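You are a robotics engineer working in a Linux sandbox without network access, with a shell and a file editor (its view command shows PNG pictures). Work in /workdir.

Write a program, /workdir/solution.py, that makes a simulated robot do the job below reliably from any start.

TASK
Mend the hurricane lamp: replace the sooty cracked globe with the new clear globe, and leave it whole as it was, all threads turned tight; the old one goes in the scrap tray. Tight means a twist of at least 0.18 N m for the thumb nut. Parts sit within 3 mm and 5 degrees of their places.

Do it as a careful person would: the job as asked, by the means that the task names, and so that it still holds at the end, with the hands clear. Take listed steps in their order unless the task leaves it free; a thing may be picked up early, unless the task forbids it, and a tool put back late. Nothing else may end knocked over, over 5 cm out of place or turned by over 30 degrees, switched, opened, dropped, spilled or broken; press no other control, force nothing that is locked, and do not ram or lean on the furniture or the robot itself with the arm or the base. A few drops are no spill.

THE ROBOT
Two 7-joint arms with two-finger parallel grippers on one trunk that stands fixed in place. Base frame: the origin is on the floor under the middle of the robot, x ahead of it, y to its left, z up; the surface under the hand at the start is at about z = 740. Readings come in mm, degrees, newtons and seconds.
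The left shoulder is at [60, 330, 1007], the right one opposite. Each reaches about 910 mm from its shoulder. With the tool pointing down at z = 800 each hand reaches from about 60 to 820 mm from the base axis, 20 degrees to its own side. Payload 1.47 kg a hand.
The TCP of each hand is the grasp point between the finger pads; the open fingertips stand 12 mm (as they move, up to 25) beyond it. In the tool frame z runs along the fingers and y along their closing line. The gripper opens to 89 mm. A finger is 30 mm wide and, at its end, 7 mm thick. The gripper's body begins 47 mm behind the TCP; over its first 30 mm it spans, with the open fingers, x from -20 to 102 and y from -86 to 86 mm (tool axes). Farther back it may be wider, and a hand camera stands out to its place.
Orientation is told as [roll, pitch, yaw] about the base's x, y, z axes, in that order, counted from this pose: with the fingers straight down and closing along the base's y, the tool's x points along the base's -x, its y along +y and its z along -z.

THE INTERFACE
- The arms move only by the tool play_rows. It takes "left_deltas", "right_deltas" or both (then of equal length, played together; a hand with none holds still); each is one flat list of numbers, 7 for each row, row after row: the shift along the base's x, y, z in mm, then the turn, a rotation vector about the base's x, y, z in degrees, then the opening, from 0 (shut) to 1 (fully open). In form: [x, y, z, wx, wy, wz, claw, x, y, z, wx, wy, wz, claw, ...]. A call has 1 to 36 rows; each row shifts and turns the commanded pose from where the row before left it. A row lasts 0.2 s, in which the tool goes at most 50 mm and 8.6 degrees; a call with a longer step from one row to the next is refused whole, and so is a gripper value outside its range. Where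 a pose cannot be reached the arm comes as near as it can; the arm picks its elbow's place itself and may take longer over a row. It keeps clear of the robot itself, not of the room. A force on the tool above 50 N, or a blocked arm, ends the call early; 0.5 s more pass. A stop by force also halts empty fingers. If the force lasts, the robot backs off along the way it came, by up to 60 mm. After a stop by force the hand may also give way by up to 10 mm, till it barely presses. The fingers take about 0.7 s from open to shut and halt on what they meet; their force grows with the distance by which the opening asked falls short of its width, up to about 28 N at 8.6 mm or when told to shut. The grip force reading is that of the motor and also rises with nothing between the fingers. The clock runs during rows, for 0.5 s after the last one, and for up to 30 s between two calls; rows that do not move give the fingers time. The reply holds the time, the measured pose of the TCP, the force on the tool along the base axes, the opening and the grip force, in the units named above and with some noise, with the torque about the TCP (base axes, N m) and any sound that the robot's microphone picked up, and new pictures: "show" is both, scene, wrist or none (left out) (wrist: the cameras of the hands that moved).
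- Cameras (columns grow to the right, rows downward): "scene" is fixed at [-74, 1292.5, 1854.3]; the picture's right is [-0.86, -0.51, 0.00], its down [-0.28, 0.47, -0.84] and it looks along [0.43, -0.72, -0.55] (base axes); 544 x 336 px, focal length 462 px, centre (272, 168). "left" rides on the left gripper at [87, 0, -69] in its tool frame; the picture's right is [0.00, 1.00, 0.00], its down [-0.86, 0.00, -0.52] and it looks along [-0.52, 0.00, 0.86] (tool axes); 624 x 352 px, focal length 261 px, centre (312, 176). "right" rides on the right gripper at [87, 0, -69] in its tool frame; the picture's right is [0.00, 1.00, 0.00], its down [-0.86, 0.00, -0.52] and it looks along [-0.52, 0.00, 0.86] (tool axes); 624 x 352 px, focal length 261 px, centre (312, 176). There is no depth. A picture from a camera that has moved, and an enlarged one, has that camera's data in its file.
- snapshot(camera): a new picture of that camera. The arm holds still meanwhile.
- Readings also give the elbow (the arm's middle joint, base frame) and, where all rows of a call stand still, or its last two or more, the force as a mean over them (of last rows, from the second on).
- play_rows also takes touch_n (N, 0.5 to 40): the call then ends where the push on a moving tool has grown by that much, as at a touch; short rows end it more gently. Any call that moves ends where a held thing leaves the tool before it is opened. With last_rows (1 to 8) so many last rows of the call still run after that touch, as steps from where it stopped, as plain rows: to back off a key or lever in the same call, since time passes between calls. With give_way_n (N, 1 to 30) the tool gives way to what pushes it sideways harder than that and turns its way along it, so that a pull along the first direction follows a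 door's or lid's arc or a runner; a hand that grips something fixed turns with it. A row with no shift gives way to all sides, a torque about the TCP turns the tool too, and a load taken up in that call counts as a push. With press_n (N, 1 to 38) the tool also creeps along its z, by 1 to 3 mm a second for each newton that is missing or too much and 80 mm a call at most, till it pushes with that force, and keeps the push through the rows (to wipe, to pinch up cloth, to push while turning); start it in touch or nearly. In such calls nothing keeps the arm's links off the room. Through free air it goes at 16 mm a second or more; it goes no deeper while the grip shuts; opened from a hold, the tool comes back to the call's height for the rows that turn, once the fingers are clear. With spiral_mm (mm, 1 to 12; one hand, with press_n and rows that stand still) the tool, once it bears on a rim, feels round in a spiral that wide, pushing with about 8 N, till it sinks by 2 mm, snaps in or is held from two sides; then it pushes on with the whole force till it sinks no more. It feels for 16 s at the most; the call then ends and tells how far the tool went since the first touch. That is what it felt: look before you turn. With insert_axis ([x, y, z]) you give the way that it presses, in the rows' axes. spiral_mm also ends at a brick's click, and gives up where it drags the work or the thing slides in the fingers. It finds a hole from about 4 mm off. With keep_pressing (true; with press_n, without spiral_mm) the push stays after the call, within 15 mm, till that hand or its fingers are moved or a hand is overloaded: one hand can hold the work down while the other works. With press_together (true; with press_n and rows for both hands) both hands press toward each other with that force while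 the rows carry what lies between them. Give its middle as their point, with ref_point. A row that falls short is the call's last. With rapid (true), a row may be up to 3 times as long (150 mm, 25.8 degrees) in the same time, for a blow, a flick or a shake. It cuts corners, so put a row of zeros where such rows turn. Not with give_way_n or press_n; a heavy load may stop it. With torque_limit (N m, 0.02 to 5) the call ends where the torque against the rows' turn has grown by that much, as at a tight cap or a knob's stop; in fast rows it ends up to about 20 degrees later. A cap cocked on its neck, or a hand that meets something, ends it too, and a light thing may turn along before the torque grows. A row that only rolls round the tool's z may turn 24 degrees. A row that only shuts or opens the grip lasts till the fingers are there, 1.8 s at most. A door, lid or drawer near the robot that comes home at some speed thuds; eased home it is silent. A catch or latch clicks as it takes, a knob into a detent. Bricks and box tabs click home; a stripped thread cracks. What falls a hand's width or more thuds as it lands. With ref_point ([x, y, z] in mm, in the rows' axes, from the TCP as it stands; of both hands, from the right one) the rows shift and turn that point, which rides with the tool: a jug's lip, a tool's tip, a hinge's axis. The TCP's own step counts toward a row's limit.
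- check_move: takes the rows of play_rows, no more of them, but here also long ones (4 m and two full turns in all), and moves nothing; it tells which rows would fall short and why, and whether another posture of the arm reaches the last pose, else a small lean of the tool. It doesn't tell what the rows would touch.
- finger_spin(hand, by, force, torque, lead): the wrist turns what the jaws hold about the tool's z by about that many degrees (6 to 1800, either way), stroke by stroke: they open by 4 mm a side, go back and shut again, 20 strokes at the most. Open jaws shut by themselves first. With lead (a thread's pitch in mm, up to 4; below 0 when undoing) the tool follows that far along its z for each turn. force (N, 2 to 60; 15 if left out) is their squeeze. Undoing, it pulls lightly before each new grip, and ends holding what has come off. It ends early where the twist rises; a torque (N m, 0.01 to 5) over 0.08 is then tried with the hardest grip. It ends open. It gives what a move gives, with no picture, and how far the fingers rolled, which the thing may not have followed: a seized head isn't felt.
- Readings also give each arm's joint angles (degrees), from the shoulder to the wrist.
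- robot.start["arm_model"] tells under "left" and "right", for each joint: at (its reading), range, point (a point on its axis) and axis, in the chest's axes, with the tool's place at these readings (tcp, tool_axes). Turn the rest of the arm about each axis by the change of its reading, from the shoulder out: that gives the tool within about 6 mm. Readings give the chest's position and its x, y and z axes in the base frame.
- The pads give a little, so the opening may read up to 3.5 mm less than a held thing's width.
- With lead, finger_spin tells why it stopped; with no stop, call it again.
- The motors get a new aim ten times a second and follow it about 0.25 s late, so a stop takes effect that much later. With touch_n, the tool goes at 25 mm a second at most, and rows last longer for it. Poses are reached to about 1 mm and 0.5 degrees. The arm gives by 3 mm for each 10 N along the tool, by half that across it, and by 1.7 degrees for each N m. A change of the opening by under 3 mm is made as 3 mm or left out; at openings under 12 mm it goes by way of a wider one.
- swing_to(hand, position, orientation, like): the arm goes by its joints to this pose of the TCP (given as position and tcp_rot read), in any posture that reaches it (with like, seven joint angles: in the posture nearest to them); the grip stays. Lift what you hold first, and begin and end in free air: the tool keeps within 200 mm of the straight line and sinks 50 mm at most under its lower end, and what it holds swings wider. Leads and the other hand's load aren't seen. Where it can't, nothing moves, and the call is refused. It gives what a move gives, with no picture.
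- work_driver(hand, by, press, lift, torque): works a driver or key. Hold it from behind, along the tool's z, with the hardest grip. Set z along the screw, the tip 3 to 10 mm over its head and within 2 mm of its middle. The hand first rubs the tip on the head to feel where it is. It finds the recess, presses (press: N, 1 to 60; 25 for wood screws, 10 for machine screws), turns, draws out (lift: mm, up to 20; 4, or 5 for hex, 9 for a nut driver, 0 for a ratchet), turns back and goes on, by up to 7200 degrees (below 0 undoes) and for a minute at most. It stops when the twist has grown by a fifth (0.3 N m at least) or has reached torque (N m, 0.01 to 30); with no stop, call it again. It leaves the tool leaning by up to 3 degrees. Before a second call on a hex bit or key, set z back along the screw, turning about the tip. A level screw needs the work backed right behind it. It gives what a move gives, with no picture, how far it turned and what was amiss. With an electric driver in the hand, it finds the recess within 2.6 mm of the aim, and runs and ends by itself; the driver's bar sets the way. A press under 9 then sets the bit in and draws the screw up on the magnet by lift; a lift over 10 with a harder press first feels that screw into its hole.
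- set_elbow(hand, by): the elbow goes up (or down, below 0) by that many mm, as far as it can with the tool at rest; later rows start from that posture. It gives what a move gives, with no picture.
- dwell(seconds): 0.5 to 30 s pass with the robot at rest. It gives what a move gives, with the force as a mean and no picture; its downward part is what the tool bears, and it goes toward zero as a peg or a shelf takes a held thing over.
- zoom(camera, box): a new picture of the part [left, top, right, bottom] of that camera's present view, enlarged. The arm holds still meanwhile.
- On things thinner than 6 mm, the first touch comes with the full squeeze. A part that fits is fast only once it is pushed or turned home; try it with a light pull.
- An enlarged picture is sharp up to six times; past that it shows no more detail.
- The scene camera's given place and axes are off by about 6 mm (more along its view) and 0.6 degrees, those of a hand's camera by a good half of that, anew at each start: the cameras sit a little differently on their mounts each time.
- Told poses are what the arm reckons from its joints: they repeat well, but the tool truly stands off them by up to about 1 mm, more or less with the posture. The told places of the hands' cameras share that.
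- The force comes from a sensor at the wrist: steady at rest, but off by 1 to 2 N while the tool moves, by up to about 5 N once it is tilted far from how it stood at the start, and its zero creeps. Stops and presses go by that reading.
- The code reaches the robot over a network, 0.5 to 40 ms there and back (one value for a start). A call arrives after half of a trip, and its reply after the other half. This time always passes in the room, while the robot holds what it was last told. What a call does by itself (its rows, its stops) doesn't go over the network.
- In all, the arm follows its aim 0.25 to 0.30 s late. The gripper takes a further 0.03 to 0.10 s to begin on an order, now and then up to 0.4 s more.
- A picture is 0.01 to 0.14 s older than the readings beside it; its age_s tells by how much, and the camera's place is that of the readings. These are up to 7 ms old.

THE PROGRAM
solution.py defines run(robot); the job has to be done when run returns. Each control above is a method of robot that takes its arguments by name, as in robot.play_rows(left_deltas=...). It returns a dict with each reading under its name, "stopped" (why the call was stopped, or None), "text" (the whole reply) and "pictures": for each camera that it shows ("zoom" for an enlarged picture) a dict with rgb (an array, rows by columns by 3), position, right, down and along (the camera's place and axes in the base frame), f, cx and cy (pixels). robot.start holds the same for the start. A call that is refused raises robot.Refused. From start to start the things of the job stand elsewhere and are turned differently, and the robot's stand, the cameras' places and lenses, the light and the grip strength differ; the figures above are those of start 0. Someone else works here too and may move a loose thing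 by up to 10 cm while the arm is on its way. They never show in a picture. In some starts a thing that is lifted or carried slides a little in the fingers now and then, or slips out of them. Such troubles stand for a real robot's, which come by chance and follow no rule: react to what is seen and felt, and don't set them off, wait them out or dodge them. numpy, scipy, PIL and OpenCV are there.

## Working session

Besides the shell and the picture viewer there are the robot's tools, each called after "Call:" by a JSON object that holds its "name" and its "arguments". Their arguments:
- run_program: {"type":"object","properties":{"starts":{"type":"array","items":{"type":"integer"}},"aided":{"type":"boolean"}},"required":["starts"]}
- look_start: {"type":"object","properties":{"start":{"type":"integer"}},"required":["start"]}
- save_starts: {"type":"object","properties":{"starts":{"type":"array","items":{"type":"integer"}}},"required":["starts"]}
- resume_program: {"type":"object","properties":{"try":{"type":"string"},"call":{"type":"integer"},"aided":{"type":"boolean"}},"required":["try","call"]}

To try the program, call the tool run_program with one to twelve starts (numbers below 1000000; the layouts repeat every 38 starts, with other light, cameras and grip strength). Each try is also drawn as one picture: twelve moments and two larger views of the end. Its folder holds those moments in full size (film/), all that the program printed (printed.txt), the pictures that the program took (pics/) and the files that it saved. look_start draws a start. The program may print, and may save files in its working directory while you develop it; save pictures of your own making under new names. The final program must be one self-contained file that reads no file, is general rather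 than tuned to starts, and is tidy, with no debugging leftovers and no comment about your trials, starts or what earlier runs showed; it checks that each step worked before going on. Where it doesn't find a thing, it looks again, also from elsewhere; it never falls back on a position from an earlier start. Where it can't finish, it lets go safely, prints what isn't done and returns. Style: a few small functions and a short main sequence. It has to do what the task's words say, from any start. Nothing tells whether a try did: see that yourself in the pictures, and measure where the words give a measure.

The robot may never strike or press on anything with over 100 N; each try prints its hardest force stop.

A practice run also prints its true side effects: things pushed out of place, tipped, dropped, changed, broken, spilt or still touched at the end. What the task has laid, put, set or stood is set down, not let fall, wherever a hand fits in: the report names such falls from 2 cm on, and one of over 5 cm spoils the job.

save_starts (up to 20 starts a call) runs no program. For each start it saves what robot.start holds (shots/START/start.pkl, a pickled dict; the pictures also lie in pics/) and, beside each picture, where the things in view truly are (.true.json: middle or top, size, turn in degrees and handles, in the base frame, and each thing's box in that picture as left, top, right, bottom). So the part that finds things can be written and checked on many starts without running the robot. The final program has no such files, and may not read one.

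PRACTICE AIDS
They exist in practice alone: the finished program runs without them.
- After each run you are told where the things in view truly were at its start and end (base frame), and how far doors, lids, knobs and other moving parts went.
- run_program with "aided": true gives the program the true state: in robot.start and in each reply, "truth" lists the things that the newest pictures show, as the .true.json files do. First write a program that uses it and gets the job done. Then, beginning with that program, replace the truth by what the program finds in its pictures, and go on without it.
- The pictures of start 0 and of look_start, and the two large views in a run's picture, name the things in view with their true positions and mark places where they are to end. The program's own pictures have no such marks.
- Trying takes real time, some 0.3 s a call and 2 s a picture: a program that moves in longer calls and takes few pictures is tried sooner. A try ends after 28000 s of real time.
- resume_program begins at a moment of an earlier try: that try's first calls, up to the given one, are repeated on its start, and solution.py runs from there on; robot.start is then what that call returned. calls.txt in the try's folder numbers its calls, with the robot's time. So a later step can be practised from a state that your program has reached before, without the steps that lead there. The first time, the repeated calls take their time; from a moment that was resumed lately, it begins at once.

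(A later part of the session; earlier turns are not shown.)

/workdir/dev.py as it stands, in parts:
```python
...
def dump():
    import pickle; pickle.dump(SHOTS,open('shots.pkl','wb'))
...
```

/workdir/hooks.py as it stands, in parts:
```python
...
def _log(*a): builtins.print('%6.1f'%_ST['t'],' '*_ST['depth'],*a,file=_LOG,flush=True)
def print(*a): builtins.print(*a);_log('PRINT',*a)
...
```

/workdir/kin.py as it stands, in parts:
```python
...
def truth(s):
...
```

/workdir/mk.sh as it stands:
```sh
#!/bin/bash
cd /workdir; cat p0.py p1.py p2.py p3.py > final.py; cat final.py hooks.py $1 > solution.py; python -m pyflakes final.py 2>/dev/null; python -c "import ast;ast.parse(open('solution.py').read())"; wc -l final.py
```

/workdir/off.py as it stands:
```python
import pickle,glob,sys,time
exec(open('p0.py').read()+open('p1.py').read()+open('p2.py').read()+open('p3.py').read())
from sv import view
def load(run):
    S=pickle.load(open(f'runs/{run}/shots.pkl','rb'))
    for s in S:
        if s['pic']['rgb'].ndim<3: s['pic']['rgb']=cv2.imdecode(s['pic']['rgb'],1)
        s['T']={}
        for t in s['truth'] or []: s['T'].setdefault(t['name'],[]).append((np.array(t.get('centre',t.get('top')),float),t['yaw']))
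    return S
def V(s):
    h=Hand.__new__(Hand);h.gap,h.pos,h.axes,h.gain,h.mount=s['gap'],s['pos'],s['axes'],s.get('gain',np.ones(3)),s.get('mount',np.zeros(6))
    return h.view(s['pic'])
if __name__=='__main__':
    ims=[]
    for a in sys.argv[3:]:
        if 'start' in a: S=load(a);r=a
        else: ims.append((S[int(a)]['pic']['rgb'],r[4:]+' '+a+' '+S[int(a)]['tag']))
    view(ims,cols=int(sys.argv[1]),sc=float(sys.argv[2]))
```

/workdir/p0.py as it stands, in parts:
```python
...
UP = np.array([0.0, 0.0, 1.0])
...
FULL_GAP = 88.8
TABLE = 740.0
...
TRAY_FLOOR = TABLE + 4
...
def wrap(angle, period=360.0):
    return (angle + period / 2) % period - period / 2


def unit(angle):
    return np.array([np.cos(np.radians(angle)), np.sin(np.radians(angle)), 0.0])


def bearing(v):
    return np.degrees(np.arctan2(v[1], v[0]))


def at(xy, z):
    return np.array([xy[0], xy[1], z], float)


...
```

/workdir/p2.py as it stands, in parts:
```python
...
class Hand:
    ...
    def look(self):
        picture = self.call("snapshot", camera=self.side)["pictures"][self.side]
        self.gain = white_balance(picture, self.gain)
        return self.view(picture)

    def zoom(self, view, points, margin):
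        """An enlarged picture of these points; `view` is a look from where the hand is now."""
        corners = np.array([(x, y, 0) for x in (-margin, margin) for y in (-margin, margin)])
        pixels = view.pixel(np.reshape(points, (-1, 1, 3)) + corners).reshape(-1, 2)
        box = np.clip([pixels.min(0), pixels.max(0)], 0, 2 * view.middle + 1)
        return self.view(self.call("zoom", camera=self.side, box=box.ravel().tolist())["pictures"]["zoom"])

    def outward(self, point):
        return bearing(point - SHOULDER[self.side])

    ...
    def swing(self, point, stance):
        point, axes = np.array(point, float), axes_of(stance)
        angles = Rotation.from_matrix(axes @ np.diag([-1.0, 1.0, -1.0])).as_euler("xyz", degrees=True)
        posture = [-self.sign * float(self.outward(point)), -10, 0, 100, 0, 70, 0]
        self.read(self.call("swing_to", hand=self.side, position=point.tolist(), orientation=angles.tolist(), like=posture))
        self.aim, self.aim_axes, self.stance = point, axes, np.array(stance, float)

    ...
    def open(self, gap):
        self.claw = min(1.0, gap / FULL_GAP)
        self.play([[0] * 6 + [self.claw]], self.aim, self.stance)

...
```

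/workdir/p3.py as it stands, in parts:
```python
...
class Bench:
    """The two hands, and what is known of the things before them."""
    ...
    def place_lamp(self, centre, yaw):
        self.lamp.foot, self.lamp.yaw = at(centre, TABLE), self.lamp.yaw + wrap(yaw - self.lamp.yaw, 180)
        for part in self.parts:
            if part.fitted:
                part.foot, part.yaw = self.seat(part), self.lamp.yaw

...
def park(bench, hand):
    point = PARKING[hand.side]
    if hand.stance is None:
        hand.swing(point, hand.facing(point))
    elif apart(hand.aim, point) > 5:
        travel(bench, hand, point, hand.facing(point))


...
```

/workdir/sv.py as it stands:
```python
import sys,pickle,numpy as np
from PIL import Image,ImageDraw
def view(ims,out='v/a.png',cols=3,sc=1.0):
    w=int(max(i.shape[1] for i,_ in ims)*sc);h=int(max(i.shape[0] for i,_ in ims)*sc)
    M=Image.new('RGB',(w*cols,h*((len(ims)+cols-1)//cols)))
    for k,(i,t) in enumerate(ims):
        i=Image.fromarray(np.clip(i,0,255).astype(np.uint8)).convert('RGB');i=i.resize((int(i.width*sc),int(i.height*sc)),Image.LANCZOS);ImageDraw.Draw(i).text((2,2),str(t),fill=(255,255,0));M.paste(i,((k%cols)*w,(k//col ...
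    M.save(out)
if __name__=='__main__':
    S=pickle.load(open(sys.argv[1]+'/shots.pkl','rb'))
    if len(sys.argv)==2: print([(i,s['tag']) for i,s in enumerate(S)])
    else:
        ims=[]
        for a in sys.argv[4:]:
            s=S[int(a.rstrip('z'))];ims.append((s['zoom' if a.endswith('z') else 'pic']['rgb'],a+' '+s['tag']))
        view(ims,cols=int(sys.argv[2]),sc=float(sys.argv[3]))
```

```bash
cd /workdir && cut -c1-210 runs/016_start38/log.txt | grep -A75 "> tighten_nut" | head -170; cat kin.py
```

```text
 570.0  > tighten_nut thumb nut
 570.0   > steady_lamp 
 594.3    creep R [470.14, 90.32, 808.35] -> None pos [470.7, 90.1, 808.4] F [-0.8, 0.8, -0.3] tw -0.18 gap 0.0 J [146, -88, -107, 133, 8, -24, -12]
 599.0    lower R [470.14, 90.32, 788.35] 6 -> -0.945 pos [471.2, 90.5, 787.4] F [-0.7, -0.1, 0.6] tw -0.18 gap 0.0 J [146, -91, -109, 132, 6, -23, -14]
 600.1   > pinpoint L thumb nut [-25.49, 0.0, 0.0]
 607.9    PIC 53 call 395 snapshot tank[484,161,831,-53] clear[484,162,851,-87] crown[484,161,934,-53] nut[443,215,923,52] nut[525,107,923,53] sooty[715,-57,799,-119] tray[722,-61,752,-85]
 607.9    find NUT [523.47, 108.99, 915.33] 12 -> ([524.47, 106.99, 915.33],0,0.985)
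 607.9    PIC 54 call 396 zoom 
 607.9    find NUT [524.47, 106.99, 915.33] 18 -> ([524.47, 106.99, 915.33],0,0.98)
 607.9    fit_circle gold [524.47, 106.99, 929.33] 12.6 -> ([525.52, 107.0, 929.33],12.9)
 610.0   roll L 150.0 -> True pos [524.0, 108.6, 977.5] F [0.6, 0.5, -0.6] tw 0 gap 44.2 J [-87, -56, 82, 102, 55, 90, 113]
 612.4   settle L [525.52, 107.0, 958.33] -> None pos [525.6, 107.1, 958.1] F [0.8, 0.5, 0.0] tw 0 gap 44.2 J [-87, -57, 84, 103, 56, 88, 112]
 613.8   creep L [525.1, 107.5, 942.33] -> None pos [524.5, 107.1, 942.0] F [0.6, 0.6, 0.0] tw 0 gap 44.2 J [-87, -58, 85, 105, 57, 86, 112]
 615.0   grasp L thumb nut -> None pos [524.9, 106.8, 942.2] F [0.8, -1.9, 0.0] tw -0.01 gap 24.0 J [-87, -58, 85, 105, 57, 86, 112]
 615.0   > run_down L thumb nut 9
 618.1    roll L -300 -1 -> True pos [525.0, 107.0, 941.5] F [0.9, -0.9, 2.2] tw 0.03 gap 23.7 J [-107, -16, 128, 109, 14, 62, -160]
 622.4    roll L 299.9 -> True pos [525.4, 107.0, 940.7] F [0.5, 0.4, -0.3] tw 0 gap 35.5 J [-87, -58, 85, 105, 57, 86, 112]
 623.1    settle L [525.52, 107.0, 941.5] -> None pos [525.5, 106.9, 942.0] F [0.7, 0.6, -0.2] tw 0.01 gap 35.5 J [-87, -58, 85, 104, 57, 86, 112]
 624.1    grasp L thumb nut -> None pos [525.2, 106.9, 941.9] F [-0.5, -0.4, -0.2] tw 0.01 gap 25.3 J [-87, -57, 85, 105, 57, 86, 112]
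 627.3    roll L -300 -1 -> True pos [525.4, 107.0, 940.5] F [1.3, 0.8, 2.6] tw 0.01 gap 25.3 J [-107, -16, 129, 109, 13, 62, -160]
 631.4    roll L 300.0 -> True pos [525.3, 106.9, 939.8] F [0.7, 0.6, -0.2] tw 0.01 gap 35.8 J [-87, -58, 85, 105, 57, 86, 112]
 633.7    settle L [525.52, 107.0, 940.67] -> None pos [525.7, 106.9, 940.2] F [0.6, 0.4, 0.0] tw 0.01 gap 35.8 J [-87, -57, 85, 105, 57, 86, 112]
 634.6    grasp L thumb nut -> None pos [525.2, 106.5, 940.3] F [-0.7, -0.5, 0.2] tw 0.02 gap 25.3 J [-87, -57, 85, 105, 57, 86, 112]
 637.9    roll L -300 -1 -> True pos [525.7, 107.0, 939.3] F [1.5, 1.1, 0.0] tw -0.01 gap 25.3 J [-108, -16, 129, 109, 13, 62, -160]
 642.0    roll L 300.0 -> True pos [525.3, 106.9, 939.2] F [0.6, 0.6, 0.0] tw 0.01 gap 35.8 J [-87, -58, 85, 105, 58, 86, 112]
 645.0    settle L [525.52, 107.0, 939.83] -> None pos [525.5, 106.3, 939.7] F [0.9, 0.6, 0.0] tw 0.01 gap 35.8 J [-87, -58, 85, 105, 58, 86, 112]
 646.0    grasp L thumb nut -> None pos [525.6, 106.3, 939.7] F [1.7, 0.9, 0.0] tw 0.03 gap 23.7 J [-87, -58, 85, 105, 58, 86, 112]
 657.1    roll L -300 -1 -> True pos [526.1, 106.5, 938.7] F [2.4, 0.3, 0.0] tw 0 gap 23.7 J [-106, -16, 127, 109, 14, 62, -161]
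 662.0    roll L 300.0 -> True pos [525.6, 106.8, 939.2] F [0.6, 0.2, 0.0] tw 0.01 gap 35.5 J [-87, -57, 86, 105, 57, 85, 112]
 665.2    settle L [525.52, 107.0, 939.0] -> None pos [525.4, 107.5, 937.6] F [0.7, 0.4, 0.1] tw 0 gap 35.5 J [-87, -58, 85, 105, 58, 86, 111]
 666.3    grasp L thumb nut -> None pos [525.3, 106.8, 938.3] F [0.4, -1.7, 0.2] tw 0.02 gap 25.3 J [-87, -58, 85, 105, 58, 86, 111]
 678.6    roll L -300 -1 -> True pos [525.7, 107.2, 937.9] F [1.9, 0.4, -3.1] tw -0.01 gap 25.3 J [-106, -16, 127, 109, 15, 62, -161]
 683.5    roll L 300.1 -> True pos [525.4, 106.9, 939.1] F [0.6, 0.4, 0.2] tw 0 gap 35.8 J [-87, -58, 85, 105, 58, 86, 112]
 686.6    settle L [525.52, 107.0, 938.17] -> None pos [525.1, 106.8, 938.4] F [0.6, 0.3, 0.1] tw 0 gap 35.8 J [-87, -58, 85, 105, 57, 86, 112]
 687.5    grasp L thumb nut -> None pos [525.8, 107.4, 938.7] F [3.0, 0.3, 1.4] tw 0.01 gap 25.6 J [-87, -58, 85, 105, 58, 86, 112]
 690.9    roll L -300 -1 -> False pos [526.3, 107.1, 938.4] F [2.6, 1.1, 1.0] tw -0.08 gap 25.3 J [-86, -47, 92, 106, 49, 78, 51]
 692.8   roll L -43.7 -> True pos [526.4, 106.9, 938.0] F [0.4, 1.0, -0.1] tw 0 gap 36.5 J [-87, -39, 97, 107, 41, 72, 12]
 695.8   settle L [525.52, 107.0, 938.0] -> None pos [526.0, 107.4, 938.4] F [0.6, 0.5, 0.0] tw 0 gap 36.5 J [-87, -39, 97, 107, 41, 72, 12]
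 697.9   grasp L thumb nut -> None pos [526.2, 107.0, 938.6] F [2.5, -1.0, 0.0] tw -0.02 gap 25.6 J [-87, -39, 97, 107, 41, 72, 12]
 699.1   roll L -2 -> True pos [526.2, 107.0, 938.6] F [1.2, -2.1, 0.4] tw 0.04 gap 25.6 J [-87, -38, 97, 107, 41, 72, 10]
 700.2   roll L -2 -> True pos [526.2, 107.0, 938.6] F [1.0, -2.6, 0.0] tw 0.06 gap 25.6 J [-87, -38, 98, 107, 40, 72, 8]
 701.4   roll L -2 -> True pos [526.2, 107.1, 938.6] F [1.7, -2.6, 0.0] tw 0.09 gap 25.6 J [-87, -38, 98, 107, 40, 72, 7]
 702.5   roll L -2 -> True pos [526.2, 107.0, 938.6] F [0.8, -0.1, 0.1] tw 0.08 gap 25.6 J [-88, -37, 98, 107, 40, 71, 5]
 703.7   roll L -2 -> True pos [526.1, 107.0, 938.5] F [1.2, -2.0, 0.0] tw 0.06 gap 25.3 J [-88, -37, 98, 107, 39, 71, 3]
 704.9   roll L -2 -> True pos [526.2, 107.1, 938.3] F [1.3, -2.2, 0.2] tw 0.07 gap 25.3 J [-88, -36, 99, 107, 39, 71, 1]
 706.0   roll L -2 -> True pos [526.1, 107.1, 938.2] F [0.7, -0.1, 0.1] tw 0.07 gap 25.3 J [-88, -36, 99, 107, 39, 71, 0]
 707.2   roll L -2 -> True pos [526.1, 107.1, 937.9] F [0.7, -2.2, 0.2] tw 0.04 gap 25.0 J [-88, -36, 99, 107, 38, 70, -2]
 709.1   roll L -2 -> True pos [526.0, 106.9, 937.8] F [1.9, 0.3, -1.7] tw 0 gap 25.0 J [-88, -35, 100, 107, 38, 70, -4]
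 710.3   roll L -2 -> True pos [525.8, 106.9, 937.7] F [0.8, 0.7, -2.8] tw 0.02 gap 24.3 J [-88, -35, 100, 107, 37, 70, -6]
 711.4   roll L -2 -> True pos [525.6, 106.9, 937.6] F [0.8, 0.8, -2.6] tw -0.04 gap 24.3 J [-88, -35, 100, 107, 37, 70, -7]
 712.6   roll L -2 -> True pos [526.0, 106.8, 937.7] F [0.5, 0.8, -3.1] tw 0.1 gap 24.0 J [-89, -34, 101, 107, 36, 70, -9]
 713.8   roll L -2 -> True pos [525.9, 106.9, 937.7] F [1.1, 0.5, -2.6] tw 0.13 gap 23.7 J [-89, -34, 101, 107, 36, 70, -10]
 714.9   roll L -2 -> True pos [525.8, 106.9, 937.7] F [1.2, 0.6, -2.5] tw 0.1 gap 23.7 J [-89, -34, 101, 107, 36, 70, -12]
 716.1   roll L -2 -> True pos [525.8, 107.0, 937.7] F [1.2, 0.4, -2.5] tw 0.15 gap 23.7 J [-89, -33, 102, 107, 35, 69, -14]
 717.2   roll L -2 -> True pos [525.7, 106.9, 937.7] F [1.2, 0.2, -2.5] tw 0.2 gap 23.7 J [-89, -33, 102, 107, 35, 69, -16]
 718.4   roll L -2 -> True pos [525.7, 106.7, 937.7] F [-3.0, 1.1, -2.0] tw 0.12 gap 23.7 J [-89, -33, 102, 107, 35, 69, -18]
 719.5   roll L -2 -> True pos [525.7, 106.8, 937.7] F [-2.9, -1.4, -1.9] tw 0.13 gap 23.7 J [-89, -32, 102, 108, 34, 68, -19]
 720.7   roll L -2 -> True pos [525.5, 106.8, 937.7] F [0.6, 0.1, -2.8] tw 0.23 gap 23.7 J [-89, -32, 103, 108, 34, 68, -21]
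 721.9   roll L -2 -> True pos [525.6, 106.8, 937.7] F [-3.3, -1.0, -1.6] tw 0.22 gap 23.7 J [-90, -32, 103, 107, 34, 68, -23]
 723.0   roll L -2 -> True pos [525.8, 107.2, 937.7] F [-2.4, 0.5, -1.8] tw 0.2 gap 23.7 J [-90, -31, 103, 108, 33, 68, -24]
 724.2   roll L -2 -> True pos [525.5, 106.7, 937.7] F [0.9, -1.0, -3.4] tw 0.22 gap 23.7 J [-90, -31, 104, 108, 33, 68, -26]
 725.3   roll L -2 -> True pos [525.9, 107.1, 937.7] F [-1.8, -0.1, -2.3] tw 0.25 gap 23.7 J [-90, -30, 104, 107, 32, 68, -28]
 726.5   roll L -2 -> True pos [525.7, 107.0, 937.8] F [0.9, -0.6, -3.4] tw 0.2 gap 23.7 J [-90, -30, 104, 107, 32, 68, -30]
 727.7   roll L -2 -> True pos [526.7, 107.5, 938.3] F [3.1, 0.3, -3.2] tw 0.05 gap 23.7 J [-91, -30, 105, 107, 32, 68, -32]
 730.6  > tighten_nut thumb nut
 730.6   > pinpoint L thumb nut [-16.14, 0.0, 0.0]
 734.9    PIC 55 call 481 snapshot tank[497,168,831,-63] clear[497,168,851,-98] crown[497,168,934,-63] nut[466,229,923,42] nut[527,107,918,-101] sooty[715,-57,799,-119] tray[722,-61,752,-85]
 734.9    find NUT [443.53, 219.01, 915.33] 12 -> ([453.53, 225.01, 915.33],0,0.295)
 734.9  PRINT tighten nut: the thumb nut is not where it was
 734.9  > stand_clear 
 738.2  PRINT tighten nut: the right hand fell short
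 738.2  > stand_clear 
 754.5  > survey 
 757.2   PIC 56 call 494 snapshot tank[497,168,831,-63] clear[497,168,851,-98] crown[497,168,934,-63] nut[466,229,923,42] nut[527,107,918,-101] sooty[715,-57,799,-119]
 759.4   PIC 57 call 497 snapshot tank[497,168,831,-63] clear[497,168,851,-98] crown[497,168,934,-63] nut[466,229,923,42] nut[527,107,918,-101] sooty[715,-57,799,-119]
 763.0   PIC 58 call 500 snapshot tank[497,168,831,-63] clear[497,168,851,-98] crown[497,168,934,-63] nut[466,229,923,42] nut[527,107,918,-101] sooty[715,-57,799,-119]
 765.2   PIC 59 call 503 snapshot tank[497,168,831,-63] clear[497,168,851,-98] crown[497,168,934,-63] nut[466,229,923,42] nut[527,107,918,-101] sooty[715,-57,799,-119]
 765.2   find TANK (_,_,_,_) [560.0, 170.0, 740.0] 520 -> ([500.0, 167.0, 740.0],0,0.633)
 765.2   find NUTS (_,_,_,_) [500.0, 167.0, 740.0] 15 -> ([497.0, 168.5, 740.0],117.0,0.964)
 765.2   place_lamp [497.0, 168.5, 740.0] 117.0 -> None
 765.2  > take_stock 
 765.2   > search scrap tray
 765.2   > search old globe
 765.2  > tighten_nut thumb nut
 765.2   > steady_lamp 
 789.2    creep R [470.11, 98.83, 808.35] -> None pos [469.8, 98.6, 809.4] F [-0.8, 0.4, -0.2] tw -0.16 gap 0.0 J [168, -69, -127, 133, -16, -51, 37]
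 794.2    lower R [470.11, 98.83, 788.35] 6 -> -1.95 pos [469.9, 98.4, 786.4] F [-1.2, 0.2, 0.4] tw -0.21 gap 0.0 J [167, -75, -127, 132, -17, -52, 32]
 795.3   > pinpoint L thumb nut [-13.95, 0.0, 0.0]
 802.9    PIC 60 call 517 snapshot tank[497,168,831,-63] clear[497,168,851,-98] crown[497,168,934,-63] nut[466,229,923,42] nut[527,107,918,-101] sooty[715,-57,799,-119] tray[722,-61,752,-85]
 802.9    find NUT [466.13, 229.09, 915.33] 12 -> ([467.13, 229.09, 915.33],0,0.99)
 802.9    PIC 61 call 518 zoom 
 802.9    find NUT [467.13, 229.09, 915.33] 18 -> ([466.13, 229.09, 915.33],0,0.99)
 802.9    fit_circle gold [466.13, 229.09, 929.33] 12.6 -> ([466.99, 229.34, 929.33],12.9)
 805.0   roll L 150.0 -> True pos [466.4, 228.7, 977.7] F [0.9, 0.8, 0.2] tw 0 gap 43.5 J [-76, -51, 69, 122, 46, 83, 113]
 808.2   settle L [466.99, 229.34, 958.33] -> None pos [466.6, 229.5, 958.4] F [0.6, 0.6, -0.1] tw 0.01 gap 43.5 J [-76, -51, 71, 124, 48, 81, 112]
 809.6   creep L [466.49, 229.42, 942.33] -> None pos [466.3, 228.9, 941.9] F [0.9, 0.4, 0.2] tw 0 gap 43.5 J [-76, -51, 73, 126, 49, 79, 112]
 810.5   grasp L thumb nut -> None pos [466.2, 228.9, 942.1] F [1.8, 0.8, 0.2] tw -0.01 gap 25.6 J [-76, -51, 73, 126, 49, 79, 112]
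 810.5   > run_down L thumb nut 9
 813.7    roll L -300 -1 -> True pos [466.2, 229.1, 940.9] F [1.1, 1.3, 0.2] tw 0.02 gap 25.3 J [-32, -11, 44, 130, 9, 59, -156]
 817.8    roll L 300.1 -> True pos [466.6, 228.7, 941.1] F [0.9, -0.2, 0.4] tw 0.01 gap 35.8 J [-76, -51, 73, 126, 49, 78, 112]
 820.9    settle L [466.99, 229.34, 941.5] -> None pos [467.8, 228.6, 941.6] F [0.7, 0.7, 0.3] tw -0.01 gap 35.8 J [-76, -51, 73, 126, 49, 78, 112]
 821.8    grasp L thumb nut -> None pos [467.5, 228.4, 940.9] F [0.8, 0.7, 0.6] tw 0 gap 25.3 J [-76, -51, 73, 126, 49, 78, 112]
 825.0    roll L -300 -1 -> True pos [467.4, 230.0, 939.8] F [1.1, 4.7, 1.6] tw 0.01 gap 24.0 J [-32, -11, 44, 130, 8, 58, -156]
 829.5    roll L 300.1 -> True pos [467.4, 228.0, 940.1] F [0.7, 0.4, 0.0] tw -0.01 gap 35.5 J [-75, -49, 74, 126, 48, 77, 113]
 832.5    settle L [466.99, 229.34, 940.67] -> None pos [467.2, 228.7, 940.6] F [0.7, 0.4, 0.2] tw -0.02 gap 35.5 J [-75, -49, 74, 126, 48, 77, 113]
 833.5    grasp L thumb nut -> None pos [467.4, 230.0, 940.8] F [1.8, 3.3, 1.7] tw -0.01 gap 25.3 J [-76, -49, 74, 126, 48, 77, 113]
 837.1    roll L -300 -1 -> True pos [467.4, 230.5, 939.4] F [0.9, 3.6, 2.5] tw 0.02 gap 25.3 J [-30, -10, 43, 130, 8, 58, -156]
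 841.2    roll L 299.9 -> True pos [467.6, 229.1, 939.3] F [1.0, 0.5, 0.5] tw -0.01 gap 35.8 J [-75, -49, 74, 127, 47, 76, 114]
 844.2    settle L [466.99, 229.34, 939.83] -> None pos [467.0, 229.5, 939.7] F [0.8, 0.4, 0.3] tw -0.01 gap 35.8 J [-75, -48, 74, 127, 47, 76, 114]
 845.2    grasp L thumb nut -> None pos [467.1, 229.9, 939.9] F [2.0, 1.8, 0.3] tw 0.01 gap 25.6 J [-75, -48, 74, 127, 47, 76, 114]
 856.3    roll L -300 -1 -> True pos [467.2, 229.7, 939.1] F [1.0, 3.7, 0.2] tw 0.01 gap 25.3 J [-28, -10, 41, 129, 7, 59, -155]
 860.4    roll L 300.1 -> True pos [467.5, 229.0, 940.0] F [0.9, 0.8, 0.4] tw 0 gap 35.8 J [-75, -48, 74, 127, 46, 76, 114]
 863.4    settle L [466.99, 229.34, 939.0] -> None pos [467.7, 229.4, 939.4] F [0.9, 0.6, 0.4] tw 0 gap 35.8 J [-75, -48, 74, 127, 46, 76, 114]
 864.4    grasp L thumb nut -> None pos [467.5, 229.2, 939.6] F [0.8, 0.4, 0.5] tw 0.01 gap 23.7 J [-75, -48, 74, 127, 46, 76, 114]
 875.9    roll L -300 -1 -> True pos [467.6, 231.0, 939.8] F [1.6, 5.1, 1.0] tw 0.01 gap 23.7 J [-28, -10, 41, 129, 6, 59, -155]
 880.9    roll L 300.2 -> True pos [466.7, 228.8, 939.1] F [1.1, 0.6, 0.5] tw 0 gap 35.5 J [-72, -41, 74, 128, 41, 71, 118]
 884.0    settle L [466.99, 229.34, 938.17] -> None pos [467.3, 230.1, 938.3] F [1.0, 0.5, 0.5] tw 0 gap 35.5 J [-72, -40, 74, 128, 41, 71, 118]
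 884.9    grasp L thumb nut -> None pos [467.3, 230.2, 938.5] F [1.6, 1.1, 0.6] tw -0.02 gap 25.3 J [-72, -40, 74, 128, 41, 71, 118]
 889.4    roll L -300 -1 -> False pos [466.3, 231.2, 938.3] F [1.5, 0.8, 0.4] tw -0.06 gap 25.3 J [-60, -24, 68, 130, 25, 61, 57]
 891.5   roll L -37.7 -> True pos [466.6, 231.3, 937.8] F [0.6, 0.7, 0.6] tw 0 gap 35.8 J [-52, -18, 62, 130, 19, 59, 24]
 893.0   settle L [466.99, 229.34, 938.0] -> None pos [467.2, 229.4, 938.0] F [0.8, 0.5, 0.4] tw 0 gap 35.8 J [-52, -18, 62, 130, 19, 59, 25]
 895.1   grasp L thumb nut -> None pos [466.9, 231.9, 938.6] F [-0.2, 5.2, 1.7] tw 0.05 gap 24.3 J [-52, -18, 62, 130, 19, 59, 25]
 896.3   roll L -2 -> True pos [467.4, 232.1, 938.6] F [0.0, 6.3, 3.5] tw 0.07 gap 24.3 J [-52, -18, 62, 130, 18, 59, 24]
 897.4   roll L -2 -> True pos [468.0, 231.9, 939.1] F [1.3, 5.8, 1.9] tw 0.08 gap 24.3 J [-52, -18, 61, 130, 18, 59, 22]
 898.6   roll L -2 -> True pos [467.9, 232.0, 939.1] F [1.6, 5.9, 1.8] tw 0.08 gap 24.3 J [-51, -17, 61, 130, 18, 59, 20]
 899.8   roll L -2 -> True pos [467.9, 232.2, 939.0] F [1.4, 5.3, 1.5] tw 0.11 gap 24.3 J [-51, -17, 60, 130, 17, 59, 18]
 900.9   roll L -2 -> True pos [467.8, 231.9, 939.2] F [1.1, 5.3, 2.3] tw 0.09 gap 24.3 J [-50, -17, 60, 130, 17, 59, 17]
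 902.1   roll L -2 -> True pos [467.7, 232.0, 939.2] F [1.8, 5.6, 1.9] tw 0.16 gap 24.3 J [-50, -17, 60, 130, 17, 59, 15]
 903.2   roll L -2 -> True pos [467.7, 232.1, 939.2] F [2.2, 5.2, 2.0] tw 0.17 gap 24.3 J [-49, -17, 59, 130, 17, 59, 13]
 904.4   roll L -2 -> True pos [467.7, 232.3, 939.2] F [2.7, 5.2, 1.8] tw 0.17 gap 24.3 J [-49, -16, 59, 130, 16, 59, 11]
 905.5   roll L -2 -> True pos [467.9, 232.4, 939.1] F [2.7, 5.2, 1.6] tw 0.22 gap 24.3 J [-48, -16, 58, 130, 16, 58, 9]
 906.7   roll L -2 -> True pos [468.2, 232.4, 939.2] F [2.7, 5.0, 1.4] tw 0.24 gap 24.3 J [-48, -16, 58, 130, 16, 59, 8]
 907.9   roll L -2 -> True pos [468.5, 231.8, 939.4] F [2.2, 5.2, 1.7] tw 0.22 gap 24.3 J [-48, -15, 58, 130, 16, 59, 6]
 909.0   roll L -2 -> True pos [468.7, 231.7, 939.5] F [2.6, 4.9, 1.5] tw 0.26 gap 24.3 J [-47, -15, 58, 130, 15, 58, 4]
 910.2   roll L -2 -> True pos [468.4, 231.7, 939.5] F [3.6, 4.3, 1.6] tw 0.29 gap 25.0 J [-47, -15, 57, 130, 15, 59, 2]
 913.2  > finish 
 914.3  PRINT finish: the right hand fell short
 914.3  > stand_clear 
 930.8  > survey 
 933.6   PIC 62 call 599 snapshot tank[500,173,831,-66] clear[501,173,851,-100] crown[501,172,934,-66] nut[472,235,918,-103] nut[528,111,918,-103] sooty[715,-57,799,-119]
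 935.9   PIC 63 call 602 snapshot tank[500,173,831,-66] clear[501,173,851,-100] crown[501,172,934,-66] nut[472,235,918,-103] nut[528,111,918,-103] sooty[715,-57,799,-119]
 939.6   PIC 64 call 605 snapshot tank[500,173,831,-66] clear[501,173,851,-100] crown[501,172,934,-66] nut[472,235,918,-103] nut[528,111,918,-103] sooty[715,-57,799,-119]
 941.9   PIC 65 call 608 snapshot tank[500,173,831,-66] clear[501,173,851,-100] crown[501,172,934,-66] nut[472,235,918,-103] nut[528,111,918,-103] sooty[715,-57,799,-119]
 941.9   find TANK (_,_,_,_) [560.0, 170.0, 740.0] 520 -> ([503.0, 173.0, 740.0],0,0.617)
 941.9   find NUTS (_,_,_,_) [503.0, 173.0, 740.0] 15 -> ([500.0, 173.0, 740.0],114.0,0.977)
 941.9   place_lamp [500.0, 173.0, 740.0] 114.0 -> None
 941.9  > take_stock 
 941.9   > search scrap tray
 941.9   > search old globe
 941.9  > finish 
 941.9   > measure_lamp 
 948.0    PIC 66 call 611 snapshot tank[500,173,831,-66] clear[501,173,851,-100] crown[501,172,934,-66] nut[472,235,918,-103] nut[528,111,918,-103] sooty[715,-57,799,-119] tray[722,-61,752,-85]
 948.0    PIC 67 call 612 zoom 
 948.0    find POSTS [500.0, 173.0, 740.0] 12 -> ([488.0, 173.0, 740.0],115.5,0.993)
 948.0    find NUT [517.27, 111.62, 911.0] 18 -> ([529.27, 110.62, 911.0],0,0.99)
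 948.0    fit_circle gold [529.27, 110.62, 925.0] 12.6 -> ([529.3, 111.44, 925.0],12.9)
 948.0    find NUT [458.73, 234.38, 911.0] 18 -> ([471.73, 235.38, 911.0],0,0.99)
 948.0    fit_circle gold [471.73, 235.38, 925.0] 12.6 -> ([472.75, 235.81, 925.0],13.0)
 948.0    place_lamp [501.02, 173.63, 925.0] -65.5 -> None
import numpy as np, pickle, json
from scipy.spatial.transform import Rotation as Rot
R0=np.diag([-1.,1,-1])
def fk(m,q):
    R=np.eye(3);t=np.zeros(3);P=[];A=[]
    for p,a,q0,qi in zip(m['point'],m['axis'],m['at'],q):
        p=np.array(p);a=np.array(a)/np.linalg.norm(a)
        P.append(R@p+t);A.append(R@a)
        Ri=Rot.from_rotvec(a*np.radians(qi-q0)).as_matrix()
        t=t+R@(p-Ri@p);R=R@Ri
    return R@np.array(m['tcp'])+t, R@np.array(m['tool_axes']).T, np.array(P),np.array(A)
def truth(s):
    th={}
    for c in ['scene','left','right']:
        for t in json.load(open(f'shots/{s}/pics/000_{c}.true.json'))['things']:
            th[(t['name'],tuple(t.get('centre',t.get('top'))))]=t
    o={'nuts':[]}
    for (n,c),t in th.items():
        if n=='thumb nut': o['nuts'].append(np.array(c))
        else: o[n]=(np.array(c),t['yaw'])
    return o
if __name__=='__main__':
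    d=pickle.load(open('shots/0/start.pkl','rb'))
    for h in ['left','right']:
        p,R,P,A=fk(d['arm_model'][h],[0]*7)
        print(h,p.round(1),R.round(2),P.round(1),A.round(2),sep='\n')
    L=np.array([60,330]);Rr=np.array([60,-330])
    for s in range(38):
        o=truth(s); d=pickle.load(open(f'shots/{s}/start.pkl','rb'))
        f=lambda c:'%3d/%3d'%(np.linalg.norm(c[:2]-L),np.linalg.norm(c[:2]-Rr))
        la=o['lamp tank'][0]
        print(s,'lamp',f(la),'nuts',*[f(n) for n in o['nuts']],'globe',f(o['clear globe'][0]),'tray',f(o['scrap tray'][0]),'d_lg %d d_lt %d d_gt %d'%tuple(np.linalg.norm((a-b)[:2]) for a,b in [(la,o['clear globe'][0]),(la,o['scrap tray'][0]),(o['clear globe'][0],o['scrap tray'][0])]),np.round(d['left_joint angles']).astype(int),np.round(d['right_joint angles']).astype(int))
```

```bash
cd /workdir && cat > t.py <<'E'
from kin import *
L=np.array([60,330]);R=np.array([60,-330])
for s in range(38):
    o=truth(s); la,yaw=o['lamp tank']
    d=lambda c,S:np.linalg.norm(c[:2]-S)
    b=np.degrees(np.arctan2(*(la[:2]-R)[::-1]))
    print(s,la[:2].round(),'yaw %4d rel %3d'%(yaw,(yaw-b+90)%180-90),'L %d R %d'%(d(la,L),d(la,R)),'posts R',sorted(int(d(n,R)) for n in o['nuts']),'L',sorted(int(d(n,L)) for n in o['nuts']),'globe',o['clear globe'][0][:2].round(),'tray',o['scrap tray'][0][:2].round())
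E
python t.py; sed -n 385,400p runs/016_start38/calls.txt | cut -c1-200; python off.py 2 1.3 016_start38 1 2 52 57
```

```text
0 [490. 167.] yaw  -62 rel  68 L 459 R 657 posts R [635, 684] L [411, 512] globe [505.   8.] tray [722. -61.]
1 [596. 248.] yaw  -40 rel -87 L 542 R 788 posts R [788, 793] L [485, 600] globe [415.  76.] tray [684.  -8.]
2 [584. 201.] yaw  -71 rel  63 L 539 R 746 posts R [718, 778] L [506, 580] globe [ 544. -197.] tray [522. -14.]
3 [513. 157.] yaw -129 rel   3 L 484 R 665 posts R [597, 733] L [466, 510] globe [378. -26.] tray [ 603. -135.]
4 [585. 116.] yaw -110 rel  29 L 566 R 688 posts R [630, 749] L [569, 573] globe [536. -64.] tray [ 681. -167.]
5 [613. 201.] yaw  -35 rel -78 L 567 R 766 posts R [756, 782] L [505, 631] globe [600. -53.] tray [ 835. -129.]
6 [639. 107.] yaw -137 rel   5 L 620 R 725 posts R [658, 793] L [594, 653] globe [400.  -1.] tray [711. -95.]
7 [398. 123.] yaw  -94 rel  32 L 396 R 565 posts R [509, 623] L [369, 431] globe [397. -43.] tray [ 646. -149.]
8 [497.   8.] yaw -107 rel  35 L 542 R 552 posts R [498, 610] L [525, 568] globe [728.  89.] tray [ 760. -145.]
9 [670. 351.] yaw -178 rel -46 L 610 R 914 posts R [868, 962] L [542, 678] globe [465. 152.] tray [726. 186.]
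10 [671. 213.] yaw -107 rel  31 L 622 R 817 posts R [760, 876] L [619, 633] globe [569.  36.] tray [785.   2.]
11 [644. 119.] yaw -114 rel  28 L 620 R 736 posts R [677, 797] L [619, 629] globe [637. -75.] tray [ 788. -123.]
12 [583. 226.] yaw  -63 rel  70 L 533 R 763 posts R [742, 789] L [493, 576] globe [445.  10.] tray [658. -18.]
13 [573. 140.] yaw  -88 rel  49 L 547 R 695 posts R [653, 742] L [525, 576] globe [514. -69.] tray [678. -47.]
14 [554. 176.] yaw   -6 rel -51 L 517 R 707 posts R [666, 750] L [450, 583] globe [551.  26.] tray [716. -25.]
15 [599. 216.] yaw  -29 rel -74 L 550 R 767 posts R [752, 787] L [486, 615] globe [579. -23.] tray [742.   4.]
16 [553. 186.] yaw  -63 rel  70 L 513 R 713 posts R [693, 738] L [469, 562] globe [763. 126.] tray [727. -50.]
17 [704. 209.] yaw -132 rel   8 L 655 R 839 posts R [771, 906] L [622, 692] globe [492.  81.] tray [ 415. -109.]
18 [572. 145.] yaw  -88 rel  49 L 544 R 698 posts R [655, 745] L [524, 572] globe [534. -19.] tray [767. -90.]
19 [602.  21.] yaw -125 rel  22 L 623 R 645 posts R [583, 709] L [621, 633] globe [ 491. -184.] tray [ 676. -224.]
20 [627. 142.] yaw  -49 rel -88 L 597 R 737 posts R [738, 742] L [539, 657] globe [505. -29.] tray [ 692. -123.]
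21 [576. 185.] yaw  -88 rel  47 L 535 R 729 posts R [684, 776] L [519, 560] globe [450.   2.] tray [670.   8.]
22 [595.  72.] yaw  -93 rel  50 L 593 R 669 posts R [628, 714] L [570, 623] globe [ 597. -112.] tray [776. -92.]
23 [658. 150.] yaw  -62 rel  79 L 624 R 766 posts R [757, 783] L [579, 674] globe [494. -11.] tray [ 711. -110.]
24 [629. 234.] yaw  -95 rel  40 L 577 R 801 posts R [750, 854] L [576, 586] globe [474. -10.] tray [795. -49.]
25 [480. 140.] yaw  -90 rel  41 L 460 R 630 posts R [582, 682] L [437, 493] globe [541. -38.] tray [690.  44.]
26 [588. 301.] yaw -114 rel  15 L 528 R 822 posts R [757, 887] L [509, 555] globe [547. -67.] tray [749. -53.]
27 [671.  66.] yaw -113 rel  34 L 665 R 728 posts R [673, 785] L [668, 670] globe [ 469. -129.] tray [ 699. -142.]
28 [672.  84.] yaw -106 rel  39 L 659 R 738 posts R [688, 792] L [656, 669] globe [551. -98.] tray [ 754. -172.]
29 [590. 159.] yaw -114 rel  23 L 556 R 721 posts R [659, 784] L [553, 568] globe [350. -17.] tray [656. -37.]
30 [654. 287.] yaw  -96 rel  37 L 595 R 856 posts R [803, 909] L [597, 600] globe [510.  26.] tray [731.  23.]
31 [597.  44.] yaw  -96 rel  49 L 608 R 654 posts R [611, 700] L [586, 637] globe [378. -46.] tray [ 623. -166.]
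32 [559. 273.] yaw  -85 rel  44 L 502 R 782 posts R [735, 832] L [493, 520] globe [606. 121.] tray [794.  56.]
33 [647. 290.] yaw  -52 rel  81 L 588 R 853 posts R [846, 865] L [545, 635] globe [421.  67.] tray [654.  25.]
34 [417. 201.] yaw  -44 rel  79 L 379 R 639 posts R [631, 654] L [318, 442] globe [383.  39.] tray [604. -49.]
35 [543. 189.] yaw  -53 rel  79 L 503 R 708 posts R [700, 723] L [449, 559] globe [416. -38.] tray [658. -76.]
36 [611. 227.] yaw -135 rel   0 L 560 R 783 posts R [715, 852] L [525, 601] globe [545.  -8.] tray [696. -58.]
37 [673. 292.] yaw  -73 rel  61 L 614 R 873 posts R [843, 908] L [594, 641] globe [693. 134.] tray [741.  -6.]
385 587.5 s play_rows
386 588.4 s play_rows
387 590.3 s play_rows
388 594.3 s play_rows
389 599.0 s play_rows
390 600.1 s play_rows
391 601.4 s play_rows
392 602.4 s play_rows
393 606.1 s play_rows
394 607.9 s play_rows
395 607.9 s snapshot
396 608.0 s zoom
397 610.0 s play_rows
398 610.9 s play_rows
399 611.7 s play_rows
400 612.4 s play_rows
```

View /workdir/v/a.png

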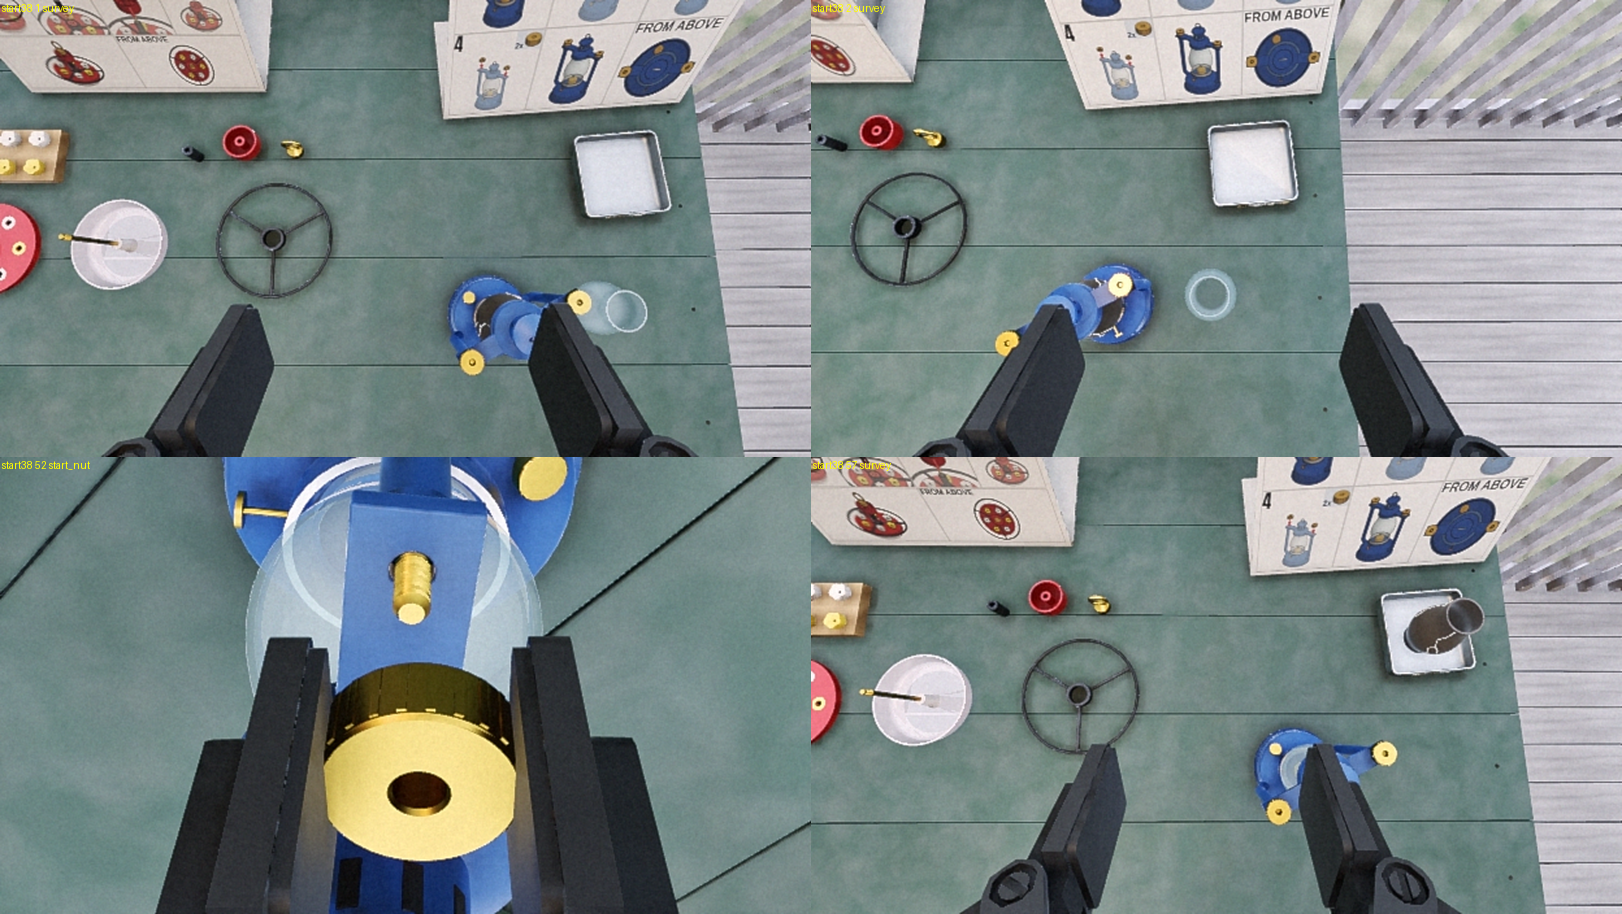

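```bash
cd /workdir && sed -n 376,386p runs/016_start38/calls.txt; grep -n -B8 "> tighten_nut" runs/016_start38/log.txt | head -12 | cut -c1-200
cat > exp.py <<'E'

# ---- experiment harness
def revive(robot):
    r=robot.snapshot(camera='scene')
    pics={s:robot.snapshot(camera=s)['pictures'][s] for s in('left','right')}
    st=dict(robot.start);st.update(robot.dwell(seconds=0.5));st['pictures']=pics
    class P:
        start=st
        def __getattr__(s,n): return getattr(robot,n)
    b=Bench(P())
    for h in(b.left,b.right):
        z=h.axes[:,2];x=h.axes[:,0]
        if z[2]<-0.999:
            hd=bearing(x);J=st[h.side+'_joint angles'];o=h.outward(h.pos)
            h.stance=np.array([o+wrap(hd-o),0,0.])
        else:
            e=Rotation.from_matrix(h.axes@np.diag([1.,-1,-1])).as_euler('ZYZ',degrees=True)
            h.stance=np.array([wrap(e[0]+180),e[1],wrap(e[2]+180)])
        h.claw=min(1,float(h.gap)/FULL_GAP)
    return b,r
def T(robot,cam='scene'):
    o={}
    for t in robot.snapshot(camera=cam)['truth']: o.setdefault(t['name'],[]).append((np.array(t.get('centre',t.get('top')),float),t['yaw']))
    return o
def know(b,robot):
    t=T(robot);c,y=t['lamp tank'][0]
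    for p in b.parts: p.fitted=p is not b.old
    b.place_lamp(c,y);b.tray.foot=at(t['scrap tray'][0][0],TABLE);b.old.foot=at(t['sooty globe'][0][0],TRAY_FLOOR)
    return t
def experiment(f):
    def run(robot):
        try: f(robot)
        except Exception: _log(traceback.format_exc());raise
        finally: pickle.dump(_SH,open('shots.pkl','wb'))
    return run
E
cat > e1.py <<'E'
@experiment
def run(robot):
    b,_=revive(robot);t=know(b,robot);print(t.keys(),t['lamp tank'])
    L,R=b.left,b.right
    park(b,L)
    c=b.lamp.foot
    st=np.array([b.lamp.yaw+90+wrap(R.outward(c)-b.lamp.yaw-90)-wrap(R.outward(c)-b.lamp.yaw-90,180),60,0])
    print(st,R.outward(c))
    R.swing(c-200*unit(st[0])+130*UP,st)
    v=R.look();R.zoom(v,[c,c+180*UP],70)
E
cat exp.py e1.py > x.py; ./mk.sh x.py
```

```text
376 563.0 s play_rows
377 563.9 s play_rows
378 567.9 s play_rows
379 568.8 s play_rows
380 570.0 s play_rows
381 571.2 s play_rows
382 577.4 s play_rows
383 578.7 s play_rows
384 579.7 s play_rows
385 587.5 s play_rows
386 588.4 s play_rows
302- 548.6   settle L [442.61, 216.36, 954.0] -> None pos [442.6, 216.7, 953.1] F [0.8, 0.4, 0.0] tw 0.01 gap 24.0 J [-70, -52, 68, 129, 48, 81, 111]
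303- 551.3   lower L [442.62, 216.52, 944.0] 2 -> -0.2 pos [442.4, 217.3, 943.8] F [0.3, 0.7, 0.3] tw 0 gap 23.7 J [-70, -51, 70, 130, 48, 80, 111]
304- 552.2   > run_down L thumb nut 2
305- 555.4    roll L -300 -1 -> True pos [442.3, 217.0, 942.9] F [-1.4, 2.1, 4.3] tw 0.03 gap 23.7 J [-21, -15, 35, 134, 10, 59, -158]
306- 559.9    roll L 299.7 -> True pos [442.0, 216.3, 940.3] F [0.8, 0.2, 0.3] tw -0.01 gap 35.5 J [-69, -51, 70, 130, 48, 78, 111]
307- 563.0    settle L [443.6, 216.43, 943.17] -> None pos [443.8, 216.2, 943.1] F [0.7, 0.4, 0.3] tw 0 gap 35.5 J [-69, -51, 70, 130, 48, 78, 111]
308- 563.9    grasp L thumb nut -> None pos [443.7, 216.2, 943.2] F [0.1, 0.6, 0.2] tw -0.02 gap 25.3 J [-69, -51, 70, 130, 48, 78, 111]
309- 567.9    roll L -300 -1 -> True pos [444.3, 215.8, 942.0] F [0.7, -0.1, 0.2] tw 0.02 gap 25.3 J [-21, -14, 35, 133, 10, 58, -158]
310: 570.0  > tighten_nut thumb nut
--
366- 719.5   roll L -2 -> True pos [525.7, 106.8, 937.7] F [-2.9, -1.4, -1.9] tw 0.13 gap 23.7 J [-89, -32, 102, 108, 34, 68, -19]
367- 720.7   roll L -2 -> True pos [525.5, 106.8, 937.7] F [0.6, 0.1, -2.8] tw 0.23 gap 23.7 J [-89, -32, 103, 108, 34, 68, -21]
1045 final.py
```

Call:
{"name": "resume_program", "arguments": {"try": "runs/016_start38", "call": 379, "aided": true}}

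```text
start 38: the program crashed; ended at 570 s after 5 calls; force stops 0; side effects: none; picture: runs/017_start38/film.png
truly, at the start (base frame, mm): lamp tank middle [490.0, 167.0, 831.0], turned -62.0 degrees; clear globe middle [505.0, 8.0, 795.0], turned -102.0 degrees; lamp crown middle [490.0, 167.0, 934.0], turned -62.0 degrees; thumb nut middle [458.0, 227.0, 918.0], turned -62.0 degrees; thumb nut middle [521.0, 107.0, 918.0], turned -62.0 degrees; sooty cracked globe middle [490.0, 167.0, 851.0], turned -62.0 degrees; scrap tray top [722.0, -61.0, 744.0], turned -85.0 degrees
truly, at the end (base frame, mm): lamp tank middle [484.0, 161.0, 831.0], turned -53.0 degrees; clear globe middle [484.0, 162.0, 851.0], turned -87.0 degrees; lamp crown middle [484.0, 161.0, 934.0], turned -53.0 degrees; thumb nut middle [443.0, 215.0, 923.0], turned 52.0 degrees; thumb nut middle [525.0, 107.0, 923.0], turned 53.0 degrees; sooty cracked globe middle [715.0, -57.0, 799.0], turned -119.0 degrees; scrap tray top [722.0, -61.0, 744.0], turned -85.0 degrees; perch ring middle [615.0, 520.0, 746.0], turned -90.0 degrees; scrap tray middle [722.0, -61.0, 752.0], turned -85.0 degrees
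Traceback (most recent call last):
  File "solution.py", line 1133, in run
    try: f(robot)
         ~^^^^^^^
  File "solution.py", line 1139, in run
    b,_=revive(robot);t=know(b,robot);print(t.keys(),t['lamp tank'])
                        ~~~~^^^^^^^^^
  File "solution.py", line 1129, in know
    b.place_lamp(c,y);b.tray.foot=at(t['scrap tray'][0][0],TABLE);b.old.foot=at(t['sooty globe'][0][0],TRAY_FLOOR)
                                                                                ~^^^^^^^^^^^^^^^
KeyError: 'sooty globe'
```

```bash
cd /workdir && sed -i "s/'sooty globe'/'sooty cracked globe'/" exp.py; cat exp.py e1.py > x.py; ./mk.sh x.py
```

```text
1045 final.py
```

Call:
{"name": "resume_program", "arguments": {"try": "runs/016_start38", "call": 380, "aided": true}}

```text
start 38: the program ran to its end; ended at 582 s after 10 calls; force stops 0; side effects: none; picture: runs/018_start38/film.png
truly, at the start (base frame, mm): lamp tank middle [490.0, 167.0, 831.0], turned -62.0 degrees; clear globe middle [505.0, 8.0, 795.0], turned -102.0 degrees; lamp crown middle [490.0, 167.0, 934.0], turned -62.0 degrees; thumb nut middle [458.0, 227.0, 918.0], turned -62.0 degrees; thumb nut middle [521.0, 107.0, 918.0], turned -62.0 degrees; sooty cracked globe middle [490.0, 167.0, 851.0], turned -62.0 degrees; scrap tray top [722.0, -61.0, 744.0], turned -85.0 degrees
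truly, at the end (base frame, mm): lamp tank middle [484.0, 161.0, 831.0], turned -53.0 degrees; clear globe middle [484.0, 162.0, 851.0], turned -87.0 degrees; lamp crown middle [484.0, 161.0, 934.0], turned -53.0 degrees; thumb nut middle [443.0, 215.0, 923.0], turned 52.0 degrees; thumb nut middle [525.0, 107.0, 923.0], turned 53.0 degrees; sooty cracked globe middle [715.0, -57.0, 799.0], turned -119.0 degrees; scrap tray top [722.0, -61.0, 744.0], turned -85.0 degrees; scrap tray middle [722.0, -61.0, 752.0], turned -85.0 degrees; perch ring middle [615.0, 520.0, 746.0], turned -90.0 degrees
dict_keys(['lamp tank', 'clear globe', 'lamp crown', 'thumb nut', 'sooty cracked globe', 'scrap tray', 'perch ring']) [(array([484., 161., 831.]), -53.0)]
[37. 60.  0.] 49.187954399562116
```

```bash
cd /workdir && python off.py 2 1.3 $(ls runs | tail -1) 0 1
```

```text
(no output)
```

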